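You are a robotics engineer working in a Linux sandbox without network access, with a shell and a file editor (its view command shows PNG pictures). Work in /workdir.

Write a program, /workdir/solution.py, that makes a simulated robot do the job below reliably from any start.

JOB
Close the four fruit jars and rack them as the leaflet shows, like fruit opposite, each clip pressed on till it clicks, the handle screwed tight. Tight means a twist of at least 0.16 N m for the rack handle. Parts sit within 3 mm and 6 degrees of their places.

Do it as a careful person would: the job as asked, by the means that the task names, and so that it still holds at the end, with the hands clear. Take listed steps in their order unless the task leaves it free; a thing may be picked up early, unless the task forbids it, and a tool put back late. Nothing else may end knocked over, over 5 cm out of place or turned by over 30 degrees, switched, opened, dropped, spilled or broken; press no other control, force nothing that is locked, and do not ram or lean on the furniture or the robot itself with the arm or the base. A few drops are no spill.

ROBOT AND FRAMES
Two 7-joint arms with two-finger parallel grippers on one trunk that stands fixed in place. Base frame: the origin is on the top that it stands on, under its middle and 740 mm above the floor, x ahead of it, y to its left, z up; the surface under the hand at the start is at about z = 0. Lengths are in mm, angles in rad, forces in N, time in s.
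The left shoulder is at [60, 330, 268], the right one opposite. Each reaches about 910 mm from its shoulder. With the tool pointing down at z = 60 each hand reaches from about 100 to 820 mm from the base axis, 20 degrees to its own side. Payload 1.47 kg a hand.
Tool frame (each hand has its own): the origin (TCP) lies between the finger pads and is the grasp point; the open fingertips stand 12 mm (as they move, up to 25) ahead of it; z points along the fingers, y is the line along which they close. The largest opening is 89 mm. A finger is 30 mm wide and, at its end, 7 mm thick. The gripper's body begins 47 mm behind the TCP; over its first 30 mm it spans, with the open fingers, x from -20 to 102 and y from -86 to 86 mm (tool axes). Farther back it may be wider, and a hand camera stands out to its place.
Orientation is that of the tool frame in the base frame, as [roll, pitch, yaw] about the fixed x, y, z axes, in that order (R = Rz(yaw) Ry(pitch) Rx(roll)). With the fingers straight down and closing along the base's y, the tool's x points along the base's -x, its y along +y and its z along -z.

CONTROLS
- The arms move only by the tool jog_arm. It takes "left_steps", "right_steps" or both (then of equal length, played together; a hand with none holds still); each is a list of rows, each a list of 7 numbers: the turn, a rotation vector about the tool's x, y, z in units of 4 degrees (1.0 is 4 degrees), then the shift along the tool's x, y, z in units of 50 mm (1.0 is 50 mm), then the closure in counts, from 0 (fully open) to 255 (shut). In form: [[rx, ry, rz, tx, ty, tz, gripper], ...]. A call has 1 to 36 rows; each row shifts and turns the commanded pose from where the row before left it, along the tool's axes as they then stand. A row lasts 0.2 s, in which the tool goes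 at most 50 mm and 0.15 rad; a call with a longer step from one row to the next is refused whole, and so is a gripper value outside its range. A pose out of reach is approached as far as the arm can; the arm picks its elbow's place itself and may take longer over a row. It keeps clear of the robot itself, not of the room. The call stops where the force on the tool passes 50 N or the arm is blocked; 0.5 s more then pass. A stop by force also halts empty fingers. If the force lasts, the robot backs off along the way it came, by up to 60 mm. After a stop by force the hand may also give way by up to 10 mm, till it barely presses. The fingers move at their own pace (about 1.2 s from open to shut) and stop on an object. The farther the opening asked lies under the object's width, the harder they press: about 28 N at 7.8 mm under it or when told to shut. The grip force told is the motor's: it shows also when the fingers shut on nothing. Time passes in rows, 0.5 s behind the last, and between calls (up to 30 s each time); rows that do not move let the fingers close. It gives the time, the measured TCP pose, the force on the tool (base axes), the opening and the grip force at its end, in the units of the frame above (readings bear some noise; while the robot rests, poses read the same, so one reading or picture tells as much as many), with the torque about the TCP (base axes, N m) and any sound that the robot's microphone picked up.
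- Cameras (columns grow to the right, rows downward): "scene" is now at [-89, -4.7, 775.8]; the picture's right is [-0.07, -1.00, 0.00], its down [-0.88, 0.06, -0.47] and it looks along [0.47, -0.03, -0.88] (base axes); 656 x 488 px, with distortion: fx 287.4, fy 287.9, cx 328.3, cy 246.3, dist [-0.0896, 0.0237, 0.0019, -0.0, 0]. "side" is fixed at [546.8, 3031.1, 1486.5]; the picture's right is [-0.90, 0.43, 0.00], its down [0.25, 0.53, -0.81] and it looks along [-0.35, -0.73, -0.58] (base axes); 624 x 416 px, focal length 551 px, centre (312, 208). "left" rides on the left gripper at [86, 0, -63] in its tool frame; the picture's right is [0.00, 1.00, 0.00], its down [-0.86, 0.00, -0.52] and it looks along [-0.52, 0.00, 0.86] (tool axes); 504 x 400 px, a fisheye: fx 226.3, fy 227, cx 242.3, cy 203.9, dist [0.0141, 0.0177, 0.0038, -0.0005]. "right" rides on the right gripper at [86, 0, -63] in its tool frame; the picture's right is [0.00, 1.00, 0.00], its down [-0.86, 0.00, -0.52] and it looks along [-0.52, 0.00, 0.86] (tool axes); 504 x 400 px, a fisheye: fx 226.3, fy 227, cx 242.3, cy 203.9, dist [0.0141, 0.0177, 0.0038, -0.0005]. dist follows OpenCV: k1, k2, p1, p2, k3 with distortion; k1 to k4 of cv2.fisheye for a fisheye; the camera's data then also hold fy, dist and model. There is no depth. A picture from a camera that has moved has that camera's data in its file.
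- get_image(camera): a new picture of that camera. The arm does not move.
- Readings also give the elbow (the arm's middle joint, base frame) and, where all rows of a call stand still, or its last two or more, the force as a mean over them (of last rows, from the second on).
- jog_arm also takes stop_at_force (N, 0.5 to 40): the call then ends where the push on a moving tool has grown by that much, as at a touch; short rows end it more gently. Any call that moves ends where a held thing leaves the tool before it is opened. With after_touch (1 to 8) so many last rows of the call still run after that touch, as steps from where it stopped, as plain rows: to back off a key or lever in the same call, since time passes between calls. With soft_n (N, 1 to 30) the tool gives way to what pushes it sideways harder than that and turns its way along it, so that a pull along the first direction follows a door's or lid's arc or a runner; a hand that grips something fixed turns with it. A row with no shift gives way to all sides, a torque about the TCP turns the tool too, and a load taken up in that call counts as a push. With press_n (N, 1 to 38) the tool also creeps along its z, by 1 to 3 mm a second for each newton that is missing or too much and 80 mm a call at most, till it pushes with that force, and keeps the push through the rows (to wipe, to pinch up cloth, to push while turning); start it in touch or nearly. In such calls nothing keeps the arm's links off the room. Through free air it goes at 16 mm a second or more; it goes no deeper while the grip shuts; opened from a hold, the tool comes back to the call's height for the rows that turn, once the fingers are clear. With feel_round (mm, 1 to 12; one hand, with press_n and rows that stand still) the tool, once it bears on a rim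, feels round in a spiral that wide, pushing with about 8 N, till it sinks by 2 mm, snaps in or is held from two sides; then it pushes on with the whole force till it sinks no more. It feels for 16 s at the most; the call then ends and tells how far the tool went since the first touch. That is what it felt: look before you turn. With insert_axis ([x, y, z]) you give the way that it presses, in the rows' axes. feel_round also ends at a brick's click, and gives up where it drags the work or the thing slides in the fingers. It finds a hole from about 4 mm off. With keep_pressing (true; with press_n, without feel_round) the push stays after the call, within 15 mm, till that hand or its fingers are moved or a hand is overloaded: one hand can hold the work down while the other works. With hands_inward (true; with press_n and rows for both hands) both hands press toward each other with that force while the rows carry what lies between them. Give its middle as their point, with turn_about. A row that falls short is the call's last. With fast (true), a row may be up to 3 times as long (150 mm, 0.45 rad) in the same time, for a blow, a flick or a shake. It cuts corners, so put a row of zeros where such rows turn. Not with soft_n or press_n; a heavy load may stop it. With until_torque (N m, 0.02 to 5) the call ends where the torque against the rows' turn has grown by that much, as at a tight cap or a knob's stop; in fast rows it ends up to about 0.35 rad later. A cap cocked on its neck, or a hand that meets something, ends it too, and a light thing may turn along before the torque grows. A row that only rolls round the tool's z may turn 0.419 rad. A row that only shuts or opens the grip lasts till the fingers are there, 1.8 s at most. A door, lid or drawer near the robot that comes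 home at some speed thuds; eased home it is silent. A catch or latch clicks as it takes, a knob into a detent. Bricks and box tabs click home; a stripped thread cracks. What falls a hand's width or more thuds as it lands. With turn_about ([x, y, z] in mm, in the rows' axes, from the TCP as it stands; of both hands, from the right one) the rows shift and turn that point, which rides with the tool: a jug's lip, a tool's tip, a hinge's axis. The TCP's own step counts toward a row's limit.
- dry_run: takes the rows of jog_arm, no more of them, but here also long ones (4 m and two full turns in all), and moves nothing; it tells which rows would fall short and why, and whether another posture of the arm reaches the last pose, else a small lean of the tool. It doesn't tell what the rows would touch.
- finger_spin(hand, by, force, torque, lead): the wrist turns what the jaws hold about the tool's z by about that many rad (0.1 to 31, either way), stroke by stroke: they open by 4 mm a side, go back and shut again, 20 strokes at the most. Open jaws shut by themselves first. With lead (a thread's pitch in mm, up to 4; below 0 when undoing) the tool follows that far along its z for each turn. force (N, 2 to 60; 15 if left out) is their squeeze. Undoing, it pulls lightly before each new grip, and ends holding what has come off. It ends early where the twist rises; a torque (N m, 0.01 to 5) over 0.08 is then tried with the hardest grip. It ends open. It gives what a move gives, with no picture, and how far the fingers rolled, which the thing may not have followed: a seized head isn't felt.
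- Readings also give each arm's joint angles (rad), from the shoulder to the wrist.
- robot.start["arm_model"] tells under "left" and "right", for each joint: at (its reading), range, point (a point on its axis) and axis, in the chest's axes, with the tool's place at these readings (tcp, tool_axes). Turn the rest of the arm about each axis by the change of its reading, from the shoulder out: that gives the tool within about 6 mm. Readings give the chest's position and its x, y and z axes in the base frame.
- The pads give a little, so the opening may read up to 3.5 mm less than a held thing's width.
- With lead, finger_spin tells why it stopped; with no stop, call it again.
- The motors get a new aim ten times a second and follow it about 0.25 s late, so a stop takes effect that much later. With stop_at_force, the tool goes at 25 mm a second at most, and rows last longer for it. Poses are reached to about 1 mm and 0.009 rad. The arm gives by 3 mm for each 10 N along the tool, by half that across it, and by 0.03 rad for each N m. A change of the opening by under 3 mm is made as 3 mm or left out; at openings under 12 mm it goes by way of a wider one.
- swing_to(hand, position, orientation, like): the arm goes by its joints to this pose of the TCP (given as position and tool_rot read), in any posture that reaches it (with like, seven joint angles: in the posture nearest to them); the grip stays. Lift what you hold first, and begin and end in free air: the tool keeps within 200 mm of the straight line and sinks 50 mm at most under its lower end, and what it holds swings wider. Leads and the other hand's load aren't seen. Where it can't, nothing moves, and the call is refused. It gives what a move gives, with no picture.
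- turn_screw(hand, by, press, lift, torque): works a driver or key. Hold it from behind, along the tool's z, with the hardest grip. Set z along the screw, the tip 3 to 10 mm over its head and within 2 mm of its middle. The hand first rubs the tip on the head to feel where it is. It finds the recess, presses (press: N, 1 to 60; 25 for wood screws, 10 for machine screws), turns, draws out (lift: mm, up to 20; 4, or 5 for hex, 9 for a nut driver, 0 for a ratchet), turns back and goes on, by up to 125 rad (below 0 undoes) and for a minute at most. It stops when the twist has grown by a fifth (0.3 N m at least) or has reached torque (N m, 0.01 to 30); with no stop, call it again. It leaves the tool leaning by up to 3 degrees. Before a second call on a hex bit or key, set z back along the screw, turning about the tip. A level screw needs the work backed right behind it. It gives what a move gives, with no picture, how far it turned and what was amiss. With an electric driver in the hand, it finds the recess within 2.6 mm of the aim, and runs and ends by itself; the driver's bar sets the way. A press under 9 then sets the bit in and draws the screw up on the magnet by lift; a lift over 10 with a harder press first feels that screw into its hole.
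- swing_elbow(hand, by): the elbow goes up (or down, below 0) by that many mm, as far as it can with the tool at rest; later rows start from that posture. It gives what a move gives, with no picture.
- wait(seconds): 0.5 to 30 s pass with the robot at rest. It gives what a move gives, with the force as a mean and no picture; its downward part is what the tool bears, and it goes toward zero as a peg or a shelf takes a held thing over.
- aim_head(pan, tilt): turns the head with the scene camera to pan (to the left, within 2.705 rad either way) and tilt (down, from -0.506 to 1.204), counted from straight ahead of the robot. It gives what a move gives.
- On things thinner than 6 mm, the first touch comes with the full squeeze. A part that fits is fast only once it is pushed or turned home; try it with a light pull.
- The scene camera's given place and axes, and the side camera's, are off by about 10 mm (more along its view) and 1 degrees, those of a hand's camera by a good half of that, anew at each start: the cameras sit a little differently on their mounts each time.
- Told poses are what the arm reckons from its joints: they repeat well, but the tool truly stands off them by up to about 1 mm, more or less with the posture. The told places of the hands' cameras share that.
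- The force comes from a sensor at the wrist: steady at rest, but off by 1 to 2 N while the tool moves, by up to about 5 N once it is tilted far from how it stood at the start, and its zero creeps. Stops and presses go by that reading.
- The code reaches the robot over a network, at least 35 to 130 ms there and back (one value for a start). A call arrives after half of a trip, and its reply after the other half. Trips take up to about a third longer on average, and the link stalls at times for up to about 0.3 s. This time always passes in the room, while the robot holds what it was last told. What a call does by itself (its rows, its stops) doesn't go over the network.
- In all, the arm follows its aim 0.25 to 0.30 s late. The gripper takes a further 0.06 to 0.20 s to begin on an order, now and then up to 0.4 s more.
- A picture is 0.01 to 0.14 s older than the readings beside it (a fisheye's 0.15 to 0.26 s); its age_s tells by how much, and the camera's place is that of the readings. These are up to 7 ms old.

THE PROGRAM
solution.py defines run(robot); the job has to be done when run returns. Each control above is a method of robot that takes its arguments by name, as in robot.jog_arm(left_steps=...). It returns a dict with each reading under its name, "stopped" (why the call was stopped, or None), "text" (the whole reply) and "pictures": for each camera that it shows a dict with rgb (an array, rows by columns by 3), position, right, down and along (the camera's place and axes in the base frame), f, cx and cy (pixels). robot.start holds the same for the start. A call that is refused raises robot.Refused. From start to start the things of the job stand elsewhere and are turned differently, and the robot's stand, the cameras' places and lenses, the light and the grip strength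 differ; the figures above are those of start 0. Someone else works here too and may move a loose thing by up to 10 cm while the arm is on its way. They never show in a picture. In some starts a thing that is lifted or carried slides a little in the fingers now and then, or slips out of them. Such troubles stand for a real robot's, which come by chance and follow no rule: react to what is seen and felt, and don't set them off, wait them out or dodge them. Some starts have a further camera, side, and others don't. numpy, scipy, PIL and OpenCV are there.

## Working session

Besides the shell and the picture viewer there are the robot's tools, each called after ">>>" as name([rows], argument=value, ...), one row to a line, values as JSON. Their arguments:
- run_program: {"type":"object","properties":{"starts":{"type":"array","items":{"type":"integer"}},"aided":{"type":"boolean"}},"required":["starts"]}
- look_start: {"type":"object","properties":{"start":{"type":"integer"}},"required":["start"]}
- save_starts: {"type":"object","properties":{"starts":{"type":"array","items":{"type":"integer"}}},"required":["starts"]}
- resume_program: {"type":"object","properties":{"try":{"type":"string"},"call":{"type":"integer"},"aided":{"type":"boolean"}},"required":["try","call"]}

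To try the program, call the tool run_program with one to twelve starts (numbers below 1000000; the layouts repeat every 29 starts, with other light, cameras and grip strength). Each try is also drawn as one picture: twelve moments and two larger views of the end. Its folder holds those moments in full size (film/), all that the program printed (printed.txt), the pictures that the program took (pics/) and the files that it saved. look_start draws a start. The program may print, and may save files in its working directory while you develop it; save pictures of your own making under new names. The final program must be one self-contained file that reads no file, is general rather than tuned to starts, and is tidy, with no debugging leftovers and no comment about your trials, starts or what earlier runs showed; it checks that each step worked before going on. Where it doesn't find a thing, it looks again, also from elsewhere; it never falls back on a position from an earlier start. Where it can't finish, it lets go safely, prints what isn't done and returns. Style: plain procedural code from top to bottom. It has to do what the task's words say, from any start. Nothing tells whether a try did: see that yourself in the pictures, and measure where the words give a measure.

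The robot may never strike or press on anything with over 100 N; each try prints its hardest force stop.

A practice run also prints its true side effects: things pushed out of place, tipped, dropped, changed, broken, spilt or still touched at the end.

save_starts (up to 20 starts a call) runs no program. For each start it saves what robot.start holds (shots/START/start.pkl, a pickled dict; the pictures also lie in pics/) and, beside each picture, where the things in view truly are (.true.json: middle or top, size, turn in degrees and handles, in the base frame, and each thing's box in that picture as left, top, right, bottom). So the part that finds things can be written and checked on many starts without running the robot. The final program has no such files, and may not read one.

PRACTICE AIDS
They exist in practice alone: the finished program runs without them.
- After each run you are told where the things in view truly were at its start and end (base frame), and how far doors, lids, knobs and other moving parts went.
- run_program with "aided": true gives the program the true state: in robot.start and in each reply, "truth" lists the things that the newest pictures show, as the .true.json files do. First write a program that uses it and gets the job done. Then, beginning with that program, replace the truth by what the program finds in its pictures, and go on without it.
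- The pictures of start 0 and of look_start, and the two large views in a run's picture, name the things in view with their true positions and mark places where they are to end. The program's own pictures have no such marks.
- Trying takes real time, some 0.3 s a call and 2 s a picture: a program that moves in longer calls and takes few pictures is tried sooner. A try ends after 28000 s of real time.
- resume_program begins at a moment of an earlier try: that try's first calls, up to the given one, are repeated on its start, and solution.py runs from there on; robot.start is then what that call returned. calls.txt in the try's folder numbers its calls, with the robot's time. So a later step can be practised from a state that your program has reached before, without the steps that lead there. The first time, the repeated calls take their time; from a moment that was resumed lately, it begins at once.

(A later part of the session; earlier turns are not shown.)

```bash
cd /workdir; wc -l src/*.py
```

```text
   486 src/p1_motion.py
   160 src/p2_camera.py
   172 src/p3_room.py
   412 src/p4_parts.py
   235 src/p5_survey.py
   460 src/p6_carry.py
   274 src/p7_job.py
  2199 total
```

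```bash
cd /workdir; cat src/p7_job.py
```

```text
# ---------------------------------------------------------------- the steps of the job

def without_load(view):
    """A copy of a view in which the thing in the fingers is blanked out."""
    p, r = view["pose"]
    centres, radii = place_balls(state[view["hand"]]["load"]["balls"], p[None], r[None])
    colour = view["colour"].copy()
    colour[covered(view, centres[0], radii + 2)] = np.nan
    return {**view, "colour": colour}


def bring_to_rack(hand, kind, socket, extra_cost=lambda q: 0):
    """Bring the load over its place in the rack, and return that place as it is seen from there."""
    for _ in range(3):
        before = world["rack"]["at"]
        number = carry_to(hand, rack_places(kind, socket), "the rack", extra_cost)
        view = without_load(take_view(hand))
        if not see_rack([view], 10):
            views = [without_load(view) for view in look_round(hand, before, 380)]
            find_rack(views)
            see_rack(views, 20)
        elif apart(before, world["rack"]["at"]) < 6:
            at, rot, _ = rack_places(kind, socket)[number]
            if kind in ("ring", "lid", "clip"):
                top = world["rack"]["stacks"][socket][-1]
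                seen = fit_round([view], top, at_height(at, SEATS[top]), 4.6)
                at = at + 0.75 * at_height(seen["at"] - at, 0) * (seen["score"] > 0.3)
            return at, rot
    raise Trouble("the rack doesn't stay put")


def add_jar(kind, socket):
    """Put a jar into a socket; if it doesn't show there afterwards, it counts as loose again."""
    def sits(views):
        seen = fit_round(views, kind, at, 6)
        return not views or (seen["score"] > 0.25 and apart(seen["at"], at) < 3.5)

    hand = fetch(kind, socket)
    at, rot = bring_to_rack(hand, kind, socket)
    seat_load(hand, at, rot, 1.6)
    let_go(hand, 72)
    if not sits([take_view(hand)]) and not sits(look_round(hand, at, 220)):
        miss(kind, at, "doesn't sit right")
    world["rack"]["stacks"][socket].append(kind)


def centre_on_jar(hand, at):
    """Push what lies on a jar to its middle, by shutting the fingers on the flange one way, then across."""
    take_turn(hand)
    grip(hand, 80)
    yaws = range(0, 180, 15)
    for _ in range(2):
        options = [option for yaw in yaws for tilt in (0, -15, 15, -30, 30)
                   for option in pinches(at_height(at, 63), heading(yaw), turn(heading(yaw), tilt) @ -UP, 56.8, 80,
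                                         abs(tilt) / 15)]
        option = hover_at(hand, rank_poses(hand, options), "the jar")
        state["retreat"] = option["p"] + option["back"]
        if settle(hand, option["p"], option["r"]):
            grip(hand, 56)
        let_go(hand, 80)
        yaws = bearing(option["r"][:, 1]) + np.arange(60, 121, 15)
    return [take_view(hand)]


def add_top(kind, socket):
    """Put a ring or a lid onto the jar in a socket, unless an earlier attempt has left one there."""
    stack, at = world["rack"]["stacks"][socket], at_height(sockets()[socket], SEATS[kind])
    if world["attempted"] != (kind, socket) or not lies_on_jar(centre_on_jar(hand_near(at), at), kind, at):
        world["attempted"] = None
        hand = fetch(kind, socket)
        world["attempted"] = (kind, socket)
        at, rot = bring_to_rack(hand, kind, socket)
        if kind == "lid":
            seat_load(hand, at, rot, 1.6)
        elif touch_down(hand, at, rot, 14) > 5:
            raise Trouble("something is in the ring's way")
        let_go(hand, 17 if kind == "ring" else 72)
        views, at = [take_view(hand)], at_height(at, SEATS[kind])
        if not lies_on_jar(views, kind, at) or (kind == "ring" and apart(fit_round(views, kind, at, 6)["at"], at) > 2.5):
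            raise Trouble(f"the {kind} doesn't sit right")
    stack.append(kind)


def press_home(hand, rest, across):
    """Press the clip down until it clicks; if it doesn't, nudge it sideways and press again."""
    state["heard"] = False
    for nudge in (1.5, -3, 4.5, -6, 3):
        for _ in range(40):
            push = np.array(reading(hand, "force")) - rest
            stopped = shift(hand, at_height(0.15 * push, -1.5 if push[2] < 38 else -0.7))["stopped"]
            if state["heard"] or stopped or push[2] > 45:
                break
        glide(hand, pose(hand)[0])
        if state["heard"]:
            return
        shift(hand, nudge * across)
    holds = shift(hand, 7 * UP, step=2.0)[f"{hand}_force"][2] < rest[2] - 1.4
    if not holds:
        raise Trouble("the clip doesn't click")
    feel(hand, -9 * UP, 5)


def add_clip(kind, socket):
    """Press a clip onto the lid in a socket, lying the way the leaflet shows."""
    hand = fetch(kind, socket)
    at, rot = bring_to_rack(hand, kind, socket)
    rest = np.array(reading(hand, "force"))
    if not any(touch_down(hand, at + aside * rot[:, 0], rot, 42) < 20 for aside in (0, 2.5, -2.5, 5, -5)):
        raise Trouble("the clip won't go over the lid")
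    press_home(hand, rest, rot[:, 1])
    world["rack"]["stacks"][socket].append(kind)
    let_go(hand, 30)


def wrist_room(hand, q):
    """How many degrees the tool can still turn clockwise, seen from above, on the wrist alone."""
    arm = state[hand]["arm"]
    return float(np.degrees(2.75 - q[6] * np.sign(arm["axes"][6] @ arm["tool"][:, 2])))


def spin(hand, degrees, step=8.0, **options):
    """Turn the tool clockwise about the handle's axis; tells whether the turn was stopped."""
    (p, r), pivot = state[hand]["aim"], world["pivot"]
    n = int(np.ceil(abs(degrees) / step))
    rows = [[*(-UP @ r * degrees / n / 4).tolist(), 0, 0, 0, counts(state[hand]["opening"])]] * n
    reply = command("jog_arm", **{f"{hand}_steps": rows}, turn_about=(at_height(pivot - p, 0) @ r).tolist(), **options)
    swung = turn(UP, -degrees)
    state[hand]["aim"] = (at_height(pivot + swung @ (p - pivot), pose(hand)[0][2]), swung @ r)
    if reply["stopped"]:
        state[hand]["aim"] = pose(hand)
    return bool(reply["stopped"])


def see_foot(hand):
    """Work out from the place of its foot how the handle leans in the fingers."""
    load, (p, r) = state[hand]["load"], pose(hand)
    foot = fit_round([take_view(hand)], "foot", p + r @ load["at"], 6)
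    if foot["score"] > 0.4:
        at, bar = (foot["at"] - p) @ r, load["at"] + HANDLE_LENGTH * load["rot"][:, 2]
        lean = Rotation.align_vectors([unit(bar * (1, 0, 1) - at)], [load["rot"][:, 2]])[0].as_matrix()
        state[hand]["load"] = seated(load, at, lean @ load["rot"])


def start_handle():
    """Set the handle on the stud in the rack's middle, and turn it until it has taken the thread."""
    hand = fetch("handle", None)
    see_foot(hand)
    at, rot = bring_to_rack(hand, "handle", None, lambda q: abs(wrist_room(hand, q) - 300) / 30)
    hanging = reading(hand, "force")[2]
    seat_load(hand, at, rot, 1.3)
    p, r = state[hand]["aim"]
    world["pivot"] = p + r @ state[hand]["load"]["at"]
    spin(hand, min(280, wrist_room(hand, joints(hand))), press_n=4, until_torque=0.09)
    rest = state[hand]["aim"][0]
    if not any(shift(hand, UP)[f"{hand}_force"][2] < hanging - 3.5 for _ in range(6)):
        raise Trouble("the handle hasn't taken the thread")
    glide(hand, rest)
    state[hand]["load"] = state["retreat"] = None
    world["handle"] = "started"


def screw_down(hand):
    """Turn the handle half a turn at a grip until it is tight."""
    for _ in range(12):
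        grip(hand, 86)
        slack, (p, r) = reading(hand, "moment")[2], pose(hand)
        glide(hand, at_height(world["pivot"], p[2]), turn(UP, bearing(-r[:, 0])) @ DOWN)
        if wrist_room(hand, joints(hand)) < 150:
            spin(hand, -180)
        settle(hand, at_height(world["pivot"], p[2]), state[hand]["aim"][1])
        if abs(grip(hand, 0) - 18.4) > 3.5:
            world["handle"] = "loose"
            let_go(hand, 86)
            miss("handle", world["pivot"], "has come off the stud")
        if spin(hand, min(180, wrist_room(hand, joints(hand))), 5.0, press_n=4, until_torque=0.09):
            for _ in range(14):
                spin(hand, 3, press_n=6)
                if reading(hand, "moment")[2] - slack >= 0.24:
                    return
    raise Trouble("the handle doesn't come tight")


def add_handle():
    if world["handle"] == "loose":
        start_handle()
    hand = state["working"]
    screw_down(hand)
    world["handle"] = "tight"
    p, r = pose(hand)
    world["parts"].append(part_at("handle", at_height(p, 17), turn(UP, bearing(r[:, 0]))))
    let_go(hand, 60)


# ---------------------------------------------------------------- the job

def recover():
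    """Get the working hand free and empty, with what it held set down, and look for what is missing."""
    hand = state["working"]
    state[hand]["aim"] = pose(hand)
    if state["retreat"] is not None:
        retreat, state["retreat"] = state["retreat"], None
        glide(hand, retreat, step=12.0)
    load = state[hand]["load"]
    if load:
        p, r = pose(hand)
        part = part_at(load["kind"], p + r @ load["at"], r @ load["rot"])
        set_down(hand, free_spots(part, part["standing"]))
    if state["missing"]:
        missing, state["missing"] = state["missing"], None
        grip(hand, OPEN)
        search_near(*missing)


def persist(step, *arguments):
    """Do a step, starting it over when something goes wrong; tells whether it got done."""
    for attempt in range(9):
        try:
            if attempt:
                recover()
            step(*arguments)
            return True
        except (Trouble, Missing, ArithmeticError, LookupError, ValueError) as trouble:
            print(f"Starting a step over: {trouble}.")
    return False


def begin(robot):
    """Take over the robot's state, and get a first idea of the room from the pictures at the start."""
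    state.update(robot=robot, reading=robot.start, working="right", retreat=None, missing=None, heard=False)
    for hand in HANDS:
        state[hand] = {"arm": load_arm(robot.start, hand), "aim": pose(hand), "rest": joints(hand),
                       "opening": OPEN, "load": None, "mount": np.zeros(6), "refused": [], "parked": False}
    map_room([make_view(hand, robot.start["pictures"][hand]) for hand in HANDS])
    rack = {"kind": "rack", "at": np.array([300.0, -150, 0]), "yaw": 0.0, "stacks": [[], [], [], []]}
    world.update({"rack": rack, "parts": [rack], "handle": "loose", "failed grips": [], "attempted": None,
                  "heights": np.full(bench_grid(*CLUTTER_AREA, CELL).shape[:2], 150.0)})
    clear_clutter([])


def assemble():
    """Work through the leaflet's steps, up to one that can't be done."""
    for layer, step in enumerate((add_jar, add_top, add_top, add_clip)):
        for socket, kind in enumerate(LAYERS[layer]):
            if len(world["rack"]["stacks"][socket]) == layer and not persist(step, kind, socket):
                return
    persist(add_handle)


def stand_down():
    """Put down whatever is still held, open the fingers and take the hand clear."""
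    hand = state["working"]
    state["missing"] = None
    if not persist(recover) and state[hand]["load"]:
        for _ in range(8):
            if feel(hand, -70 * UP, 3):
                break
    if state[hand]["load"] or world["handle"] == "started":
        let_go(hand, 80)
    park(hand)


def run(robot):
    begin(robot)
    if persist(survey):
        assemble()
    persist(stand_down)
    for layer, kinds in enumerate(LAYERS):
        lacking = sum(len(stack) <= layer for stack in world["rack"]["stacks"])
        if lacking:
            print(f"Not done: {lacking} of the {kinds[0] if layer else 'jar'}s not in place.")
    if world["handle"] != "tight":
        print("Not done: the handle not screwed tight.")
```

```bash
cd /workdir; cat src/p6_carry.py
```

```text
# ---------------------------------------------------------------- grips

def frame_of(part):
    """A part's own frame: the middle of its underside and its axes, as if it stood upright."""
    if part["kind"] == "handle":
        y = unit(np.cross(-part["stem"], heading(part["yaw"])))
        return part["at"] + HANDLE_LENGTH * part["stem"], np.array([np.cross(y, -part["stem"]), y, -part["stem"]]).T
    rot = turn(UP, part.get("yaw", 0))
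    if part.get("standing", True):
        return part["at"], rot
    if part["kind"] == "clip":
        return part["at"] - CLIP_LEG * rot[:, 1] + 8 * UP, rot @ turn((1, 0, 0), -90)
    return part["at"] - 57 * rot[:, 0] + 26 * UP, rot @ turn((0, 1, 0), 87)


def part_at(kind, at, rot):
    """The part whose own frame is (at, rot), set down on the bench."""
    part = {"kind": kind, "at": at_height(at, 0), "yaw": bearing(rot[:, 0]), "standing": rot[2, 2] > 0.7}
    if kind == "handle":
        part.update(at=at + HANDLE_LENGTH * rot[:, 2], stem=-rot[:, 2])
    elif kind == "clip" and not part["standing"]:
        part.update(at=at_height(at + CLIP_LEG * rot[:, 2], 0), yaw=bearing(rot[:, 2]) - 90)
    elif not part["standing"]:
        part.update(at=at_height(at + 57 * rot[:, 2], 0), yaw=bearing(rot[:, 2]))
    return part


def balls_of(kind):
    """A part as balls (x, y, z, radius) in its own frame."""
    if kind == "handle":
        return np.array([(x, 0, HANDLE_LENGTH, 11) for x in range(-24, 25, 12)]
                        + [(0, 0, z, 13 if z < 15 else 7) for z in range(9, 126, 9)])
    if kind == "clip":
        return np.array([(x, 0, 27, 9) for x in range(-28, 29, 8)] + [(0, 0, 36, 10)]
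                        + [(x, 0, z, 9) for x in (-29, 29) for z in (7, 17)])
    rings = {"ring": [(25.5, 1.5, 20, 5)], "lid": [(22, 7, 12, 9), (9, 7, 4, 10)]}.get(
        kind, [(20, 8, 10, 9), (0, 30, 1, 29), (22, 59, 12, 10), (0, 52, 1, 22)])
    return np.concatenate([np.c_[circle(radius, z, count), np.full(count, size)] for radius, z, count, size in rings])


def pinches(tip, closing, approach, size, opening, cost, floor=1.2, **more):
    """The two ways of shutting the fingers on something of that size, their tips' middle at tip or above the floor."""
    options = []
    for y in (closing, -closing):
        r = np.array([np.cross(y, approach), y, approach]).T
        lowest = tip[2] - 15 * abs(r[2, 0]) - (opening / 2 + 7) * abs(r[2, 1])
        p = tip - approach * (tip_reach(size) + max(0, floor - lowest) / -approach[2])
        options.append({"p": p, "r": r, "back": -HOVER * approach, "size": size, "opening": opening, "cost": cost,
                        "rests": False, "final": True, **more})
    return options


def round_grips(part):
    """Jars are taken by the flange, lids by the rim, and rings by their wall."""
    options, at = [], part["at"]
    if not part.get("standing", True):
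        mouth, across = heading(part["yaw"]), heading(part["yaw"] + 90)
        for tilt in (30, 22, 10, 0, -25):
            approach = turn(across, tilt) @ -UP
            options += pinches(at - 30 * mouth + 27.5 * UP + 11 * approach, across, approach, 52, 72, (30 - tilt) / 20)
        return options
    for yaw in range(0, 360 if part["kind"] == "ring" else 180, 15):
        across = heading(yaw)
        if part["kind"] == "ring":
            options += pinches(at + 23.2 * across, across, -UP, 10.4, 22, 0, 0, rests=True)
            for tilt in (-18, 18):
                approach = turn(across, tilt) @ -UP
                tip = at + 25.3 * across + 10.5 * unit(approach * (1, 1, 0)) + 4.6 * UP
                options += pinches(tip, across, approach, 7.5, 20, 3, 0, rests=True)
            continue
        for tilt in (0, -15, 15, -30, 30, -42, 42):
            approach = turn(across, tilt) @ -UP
            if part["kind"] == "lid":
                tip = at + 2 * UP + 9 * unit(approach * (1, 1, 0)) + 15 * abs(np.sin(np.radians(tilt))) * UP
            else:
                tip = at + 57 * UP + 22 * approach
            for opening in (76, 67):
                options += pinches(tip, across, approach, 56.8, opening, abs(tilt) / 15 + (76 - opening) / 12)
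    return options


def clip_grips(clip):
    """A standing clip is pressed on by its hump, from above; the other grips serve to stand it up or shift it."""
    options, at = [], clip["at"]
    along, legs = heading(clip["yaw"]), heading(clip["yaw"] - 90)
    if clip["standing"]:
        options += pinches(at + 29.3 * UP, along, -UP, 14.8, 28, 0, rests=True)
        for tilt in range(-45, 46, 15):
            options += pinches(at + 30 * UP, along, turn(along, tilt) @ -UP, 14.8, 26, 1, 30, final=False)
            options += pinches(at + 24 * UP, legs, turn(legs, tilt) @ -UP, 16, 28, 1, final=False)
        return options
    for tilt in (30, 22, 40, 15, 0, -15, -30, -40):
        cos, sin = np.cos(np.radians(tilt)), np.sin(np.radians(tilt))
        approach, height = sin * legs - cos * UP, (1.2 + 15 * abs(sin)) * UP
        for opening in (78, 72):
            cost = abs(tilt - 30) / 25 + (78 - opening) / 6
            options += pinches(at + (27 - 15 * cos) * legs + height, along, approach, 64.4, opening, cost)
        if -15 <= tilt <= 22:
            back = 2 + 15 * cos + 16 * max(-sin, 0) / cos
            options += pinches(at - back * legs + height, along, approach, 14.8, 26, 3.5)
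        options += pinches(at - 6.5 * legs + height, legs, sin * along - cos * UP, 13.5, 26, 2 + abs(tilt) / 30,
                           final=False)
    return options


def handle_grips(handle):
    """A standing handle is taken by its bar from above, a lying one by its stem."""
    at, rot = frame_of(handle)
    if handle["standing"]:
        return pinches(handle["at"] - 20.4 * UP, rot[:, 1], -UP, 18.4, 44, 0)
    options, stem = [], rot[:, 2]
    for roll in (0, -15, 15, -30, 30, -45, 45):
        closing = turn(stem, roll) @ unit(np.cross(UP, stem))
        for pitch in (30, 15, 0, -20, -40):
            approach = turn(closing, pitch) @ np.cross(closing, stem)
            for length in (90, 70, 50, 35):
                for depth in (7, 3):
                    cost = abs(roll) / 25 + (30 - pitch) / 30 + (90 - length) / 30 + (7 - depth) / 5
                    grips = pinches(at + length * stem + depth * approach, closing, approach, 10, 22, cost)
                    options += [o for o in grips if (o["p"] - at - length * stem) @ approach > -23.5]
    return options


def grips_of(part):
    return {"clip": clip_grips, "handle": handle_grips}.get(part["kind"], round_grips)(part)


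def as_load(part, option, p, r):
    """How a part sits in a tool that has shut on it at the pose (p, r)."""
    at, rot = frame_of(part)
    load = {"kind": part["kind"], "size": option["size"], "opening": option["opening"],
            "level": part["kind"] in JARS and part.get("standing", True)}
    return seated(load, (at - p) @ r, r.T @ rot)


def seated(load, at, rot):
    balls = balls_of(load["kind"])
    return {**load, "at": at, "rot": rot, "balls": np.c_[at + balls[:, :3] @ rot.T, balls[:, 3]]}


# ---------------------------------------------------------------- places

def all_round(at, rot, cost=0.0, step=30):
    """A place (at, rot, cost) for a part, turned every way about the upright."""
    return [(at, turn(UP, yaw) @ rot, cost) for yaw in range(0, 360, step)]


def free_spots(part, upright):
    """Places on the bare bench within easy reach, for a part as it lies or stood upright."""
    grid = bench_grid((140, 560), (-520, 380), 20, 15).reshape(-1, 3)
    room = 55 + gap_to_room(grid[:, None], np.array([55.0]), [part])
    reach = {side: np.linalg.norm(grid[:, :2] - (60, side * 330), axis=1) for side in (-1, 1)}
    cost = ((95 - room) / 10 + np.linalg.norm(grid - world["rack"]["at"], axis=1) / 250
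            + np.maximum(0, 250 - np.linalg.norm(grid, axis=1)) / 25
            + 3 * (not upright) * (np.linalg.norm(grid - part["at"], axis=1) < 80)
            + sum(weight * (np.maximum(0, reach[side] - 540) + np.maximum(0, 280 - reach[side])) / 60
                  for side, weight in ((-1, 1.0), (1, 0.3))))
    spots = []
    for i in np.argsort(cost):
        if room[i] > 45 and on_bench(grid[i], 50) and all(apart(grid[i], spot) > 70 for spot, _ in spots):
            spots.append((grid[i], cost[i]))
    at, rot = (0 * UP, np.eye(3)) if upright else frame_of(part)
    if part["kind"] == "handle" and not upright and not part["standing"]:
        rot = Rotation.align_vectors([unit(rot[:, 2] * (1, 1, 0))], [rot[:, 2]])[0].as_matrix() @ rot
    middle = balls_of(part["kind"])[:, :3].mean(0) * (0, 0, 1)
    height = 0 if upright or part.get("standing", True) else {"handle": 10, "clip": 8}.get(part["kind"], 26)
    places = [(at_height(spot - turned @ middle, height), turned, cost)
              for spot, cost in spots[:6] for _, turned, _ in all_round(at, rot)]
    return places if upright else with_room_to_grip(part, places)


def with_room_to_grip(part, places):
    """The places, dearer where the hand would lack the room to take the part up again."""
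    ats, rots = (np.array([place[k] for place in places]).reshape(-1, *shape) for k, shape in ((0, [3]), (1, [3, 3])))
    gaps = []
    for option in sorted((o for o in grips_of(part) if o["final"]), key=lambda o: o["cost"])[:2]:
        load = as_load(part, option, option["p"], option["r"])
        r = rots @ load["rot"].T
        gaps.append(hand_gap(ats - r @ load["at"], r, option["opening"], [part]) if places else [])
    return [(at, rot, cost + max(0, 8 - gap) / 2) for (at, rot, cost), gap in zip(places, np.min(gaps, 0))]


def rack_places(kind, socket):
    """The places for a part on the stack in a socket, or for the handle on the stud."""
    rack = world["rack"]
    at = at_height(rack["at"] if kind == "handle" else sockets()[socket], RESTS[kind])
    return all_round(at, turn(UP, rack["yaw"] + 90), step=180 if kind == "clip" else 20)


def put_options(load, places, skip=()):
    """The tool poses that hold the load a little above each of the places, where it has room."""
    options = []
    for number, (at, rot, cost) in enumerate(places):
        r = rot @ load["rot"].T
        options.append({"p": at - r @ load["at"] + 8 * UP, "r": r, "back": (HOVER - 8) * UP, "cost": cost,
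                        "opening": load["opening"], "place": number})
    if not options:
        return []
    p, r = (np.array([option[key] for option in options]) for key in "pr")
    room = np.minimum(gap_to_room(*place_balls(load["balls"], p, r), [world["rack"], *skip]),
                      bench_gap(p, r, load["opening"]) - 2)
    return [option for option, gap in zip(options, room) if gap > 8]


def style_of(load):
    """What matters about a grip when the part may be put down turned any way."""
    return (load["opening"], *np.round(load["at"] / 4), *np.round(load["rot"][:, 2] * 10))


def plan_hand(hand, part, grips, places, skip):
    """The grips, best first, with which this hand can take a part and put it at one of the places."""
    puts, good = {}, []
    for _ in range(5):
        ranked = rank_poses(hand, grips, skip, part.get("margin", 1.0))
        for option in ranked:
            style = style_of(option["load"])
            if style not in puts and not (good and sum(map(bool, puts.values())) >= 3):
                puts[style] = rank_poses(hand, put_options(option["load"], places, [part]), [part], most=24)
            if puts.get(style):
                onward = min(put["cost"] / 2 + 0.5 * max(0, abs(put["q"][4] - option["q"][4]) - 1.5) ** 2
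                             * (1 + 4 * option["load"]["level"]) for put in puts[style])
                good.append({**option, "cost": option["cost"] + onward})
        if not ranked or any(option["cost"] < 7 for option in good):
            break
        grips = [option for option in grips if style_of(option["load"]) not in puts]
        puts = {}
    return sorted(good, key=lambda option: option["cost"])


def plan_pick(part, places, final, ignore=()):
    """The hand, and its grips best first, that can take a part and put it at one of the places."""
    grips = []
    for option in grips_of(part):
        doubt = sum(3 * (abs(option["r"][:, 1] @ r[:, 1]) > 0.9) + 2 * (angle_between(option["r"], r) < 25)
                    for p, r in world["failed grips"] if np.linalg.norm(option["p"] - p) < 15)
        if doubt < 10 and (option["final"] or not final):
            grips.append({**option, "cost": option["cost"] + doubt,
                          "load": as_load(part, option, option["p"], option["r"])})
    skip = [part, *ignore]
    if part["kind"] == "ring":
        skip += parts_of("board") + parts_of("rack") * in_rack(part)
    plans = []
    for hand in sorted(HANDS, key=lambda hand: hand != state["working"]):
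        if not state[hand]["mount"].any() or (plans and plans[0][2] < 4):
            continue
        good = plan_hand(hand, part, grips, places, skip)
        if good:
            plans.append((hand, good, good[0]["cost"] + (hand != state["working"])))
    return min(plans, key=lambda plan: plan[2])[:2] if plans else None


def plan_move(part, places):
    """The hand, the grips and the goal for a part's next move; None if there is none.

    A standing part goes straight to its places. One that lies is first stood up on a free spot,
    and one that is hard to get at, or has fallen onto something, is first shifted as it is.
    """
    if part["at"][2] < 4 or part["kind"] in ("ring", "handle"):
        goal = places if part.get("standing", True) else free_spots(part, True)
        plan = plan_pick(part, goal, True)
        if plan:
            return *plan, goal
    goal = free_spots(part, False)
    plan = plan_pick(part, goal, False)
    return plan and (*plan, goal)


# ---------------------------------------------------------------- picking up and setting down

def see_again(view, part):
    """The part as a close view shows it, near where it was thought to be; None if it isn't there."""
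    kind = part["kind"]
    if kind == "clip":
        seen = fit_clip([view], (*part["at"][:2], part["yaw"]), part["standing"], 9, part["at"][2])
        return seen if seen["score"] > 0.24 else None
    if kind in JARS and not part.get("standing", True):
        seen = fit_fallen_jar([view], (*part["at"][:2], part["yaw"]), 9, 20)
        return {**seen, "kind": kind} if seen["score"] > 0.4 else None
    if kind != "handle":
        seen = fit_round([view], kind, part["at"], 12, 6 * (kind == "ring"))
        return seen if seen["score"] > 0.25 else None
    bar = blue_blob(view, part["at"], 50)
    if bar is None or apart(bar[0], part["at"]) > 12:
        return None
    if not part["standing"]:
        return part if apart(bar[0], part["at"]) < 4 else None
    foot = fit_round([view], "foot", at_height(bar[0], 0), 4.6)
    yaw = part["yaw"] + (bar[1] - part["yaw"] + 90) % 180 - 90
    return {**part, "at": at_height((foot["at"] if foot["score"] > 0.4 else bar[0]), HANDLE_LENGTH), "yaw": yaw}


def check_grip(hand):
    load, width = state[hand]["load"], reading(hand, "grip_width")
    if width < 3:
        lose_load(hand)
    if abs(width - load["size"]) > 3.5:
        raise Trouble(f"the {load['kind']} sits askew in the fingers")


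def aim_at(hand, part, grips):
    """Hover over a part for the first of the grips that can be reached, and fit that grip to a last look."""
    take_turn(hand)
    grip(hand, OPEN if part["kind"] == "handle" else grips[0]["opening"])
    option = hover_at(hand, grips, f"the {part['kind']}")
    world["failed grips"].append((option["p"], option["r"]))
    seen = see_again(take_view(hand), part)
    if seen is None:
        forget(part)
        miss(part["kind"], part["at"], "isn't where it was")
    old_at, old_rot = frame_of(part)
    part.update(seen)
    at, rot = frame_of(part)
    p, r = at + rot @ old_rot.T @ (option["p"] - old_at), rot @ old_rot.T @ option["r"]
    if hand_gap(p[None], r[None], option["opening"], option["skip"])[0] < part.get("margin", 1.0) - 3:
        raise Trouble(f"the {part['kind']} has moved")
    check_reach(hand, p + 2 * r[:, 2], r)
    if state[hand]["opening"] != option["opening"]:
        grip(hand, option["opening"])
    return {**option, "p": p, "r": r}


def pick(hand, part, grips):
    """Take a part and lift it."""
    part["tries"] = part.get("tries", 0) + 1
    option = aim_at(hand, part, grips)
    p, r = option["p"], option["r"]
    state["retreat"] = p + option["back"]
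    glide(hand, p + option["back"], r)
    if settle(hand, p - 7 * r[:, 2], r) and feel(hand, (12 if option["rests"] else 7) * r[:, 2], 3):
        shift(hand, -0.4 * r[:, 2])
    if (pose(hand)[0] - p) @ r[:, 2] < (-5 if option["rests"] else -3):
        raise Trouble(f"the fingers landed on the {part['kind']}")
    forget(part)
    if abs(grip(hand, 0) - option["size"]) > 3.5:
        grip(hand, option["opening"])
        miss(part["kind"], part["at"], "isn't between the fingers")
    state[hand]["load"] = as_load(part, option, *((p, r) if option["rests"] else pose(hand)))
    shift(hand, option["back"], step=12.0)
    state["retreat"] = None
    check_grip(hand)
    world["failed grips"].pop()


def carry_to(hand, places, what, extra_cost=lambda q: 0):
    """Bring the load over the best of the places, and return that place's number."""
    ranked = rank_poses(hand, put_options(state[hand]["load"], places))
    option = hover_at(hand, sorted(ranked, key=lambda option: option["cost"] + extra_cost(option["q"])), what)
    check_grip(hand)
    return option["place"]


def touch_down(hand, at, rot, clear, depth=5):
    """Lower the load from clear above a place until it rests; returns how far above the place that is."""
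    load = state[hand]["load"]
    r = rot @ load["rot"].T
    p = at - r @ load["at"]
    glide(hand, at_height(state[hand]["aim"][0], max(state[hand]["aim"][0][2], p[2] + clear)))
    glide(hand, at_height(p, state[hand]["aim"][0][2]), r)
    state["retreat"] = p + HOVER * UP
    rests = not settle(hand, p + clear * UP, r, load["at"]) or feel(hand, -(clear + depth) * UP, 2.5)
    check_grip(hand)
    if not rests:
        raise Trouble(f"the {load['kind']} finds nothing to rest on")
    return pose(hand)[0][2] - p[2]


def take_up_slide(hand, at, rot, high):
    """Feel on the ledge beside its place how far the load has slid down in the fingers, and allow for that."""
    load, r = state[hand]["load"], state[hand]["aim"][1]
    ledge = LEDGES[load["kind"]]
    slid = touch_down(hand, at + 7 * r[:, 1], rot, high + ledge + 4) - ledge
    if slid > 18:
        raise Trouble(f"something is in the {load['kind']}'s way")
    if slid > 3.5:
        state[hand]["load"] = seated(load, load["at"] - slid * UP @ r, load["rot"])
    return slid > 3.5


def seat_load(hand, at, rot, spacing):
    """Lower the load into its place; where it lands high, try round about, so far apart."""
    kind = state[hand]["load"]["kind"]
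    ledge = LEDGES[kind]
    for hop, aside in enumerate([0 * UP, *circle(spacing, 0, 6), *circle(1.85 * spacing, 0, 12)]):
        high = touch_down(hand, at + aside, rot, ledge + (5 if hop else 16))
        if high > (ledge + 3.5 if hop else 2.2) and take_up_slide(hand, at, rot, high):
            high = touch_down(hand, at + aside, rot, ledge + 5)
        if high <= 2.2:
            return
    raise Trouble(f"the {kind} won't go down into its place")


def let_go(hand, opening):
    """Open the fingers, draw them back along their own line, and rise."""
    state[hand]["load"] = state["retreat"] = None
    grip(hand, opening)
    z = state[hand]["aim"][1][:, 2]
    shift(hand, -WITHDRAW * z, step=12.0)
    shift(hand, (HOVER + WITHDRAW * z[2]) * UP)


def set_down(hand, places):
    """Put the load on the bench at one of the places; it is a known part again."""
    load = state[hand]["load"]
    at, rot, _ = places[carry_to(hand, places, "a free spot")]
    touch_down(hand, at, rot, 24, 22)
    p, r = pose(hand)
    part = part_at(load["kind"], at_height(p + r @ load["at"], at[2]), r @ load["rot"])
    world["parts"].append(part)
    if part["kind"] == "handle":
        state[hand]["load"] = None
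        grip(hand, load["size"] + 5)
    let_go(hand, load["opening"] + 14 * (part["kind"] == "handle"))


def make_room(part):
    """Shift a loose neighbour that keeps the hands from a part; failing that, make do with less room."""
    spots = free_spots(part, False)
    loose = [known for known in world["parts"] if known is not part and known["kind"] not in ("rack", "board")]
    for neighbour in sorted(loose, key=lambda known: apart(known["at"], part["at"]))[:3]:
        if plan_pick(part, spots, False, [neighbour]):
            goal = free_spots(neighbour, False)
            plan = plan_pick(neighbour, goal, False)
            if plan:
                pick(plan[0], neighbour, plan[1])
                set_down(plan[0], goal)
                return
    world["failed grips"] = world["failed grips"][1:]
    part["margin"] = max(part.get("margin", 1.0) - 2.5, -6.5)
    raise Trouble(f"no hand can take the {part['kind']}")


def loose_parts(kind):
    """The loose parts of a kind, in the order to try them; they are looked for if none is known."""
    for thorough in (False, True):
        if not parts_of(kind):
            search_for(kind, thorough)
    if not parts_of(kind):
        raise Trouble(f"no {kind} is to be seen")
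    return sorted(parts_of(kind), key=lambda part: (apart(part["at"], world["rack"]["at"]) > 100, part.get("tries", 0),
                                                    not part.get("standing"), -part["at"][1]))


def fetch(kind, socket):
    """Pick up a part so that it can be put in its place in the rack; returns the hand that holds it."""
    for _ in range(6):
        parts, places = loose_parts(kind), rack_places(kind, socket)
        for part in parts:
            plan = plan_move(part, places)
            if plan:
                hand, grips, goal = plan
                pick(hand, part, grips)
                if goal is places:
                    return hand
                set_down(hand, goal)
                break
        else:
            make_room(parts[0])
    raise Trouble(f"the {kind} can't be brought to its place")
```

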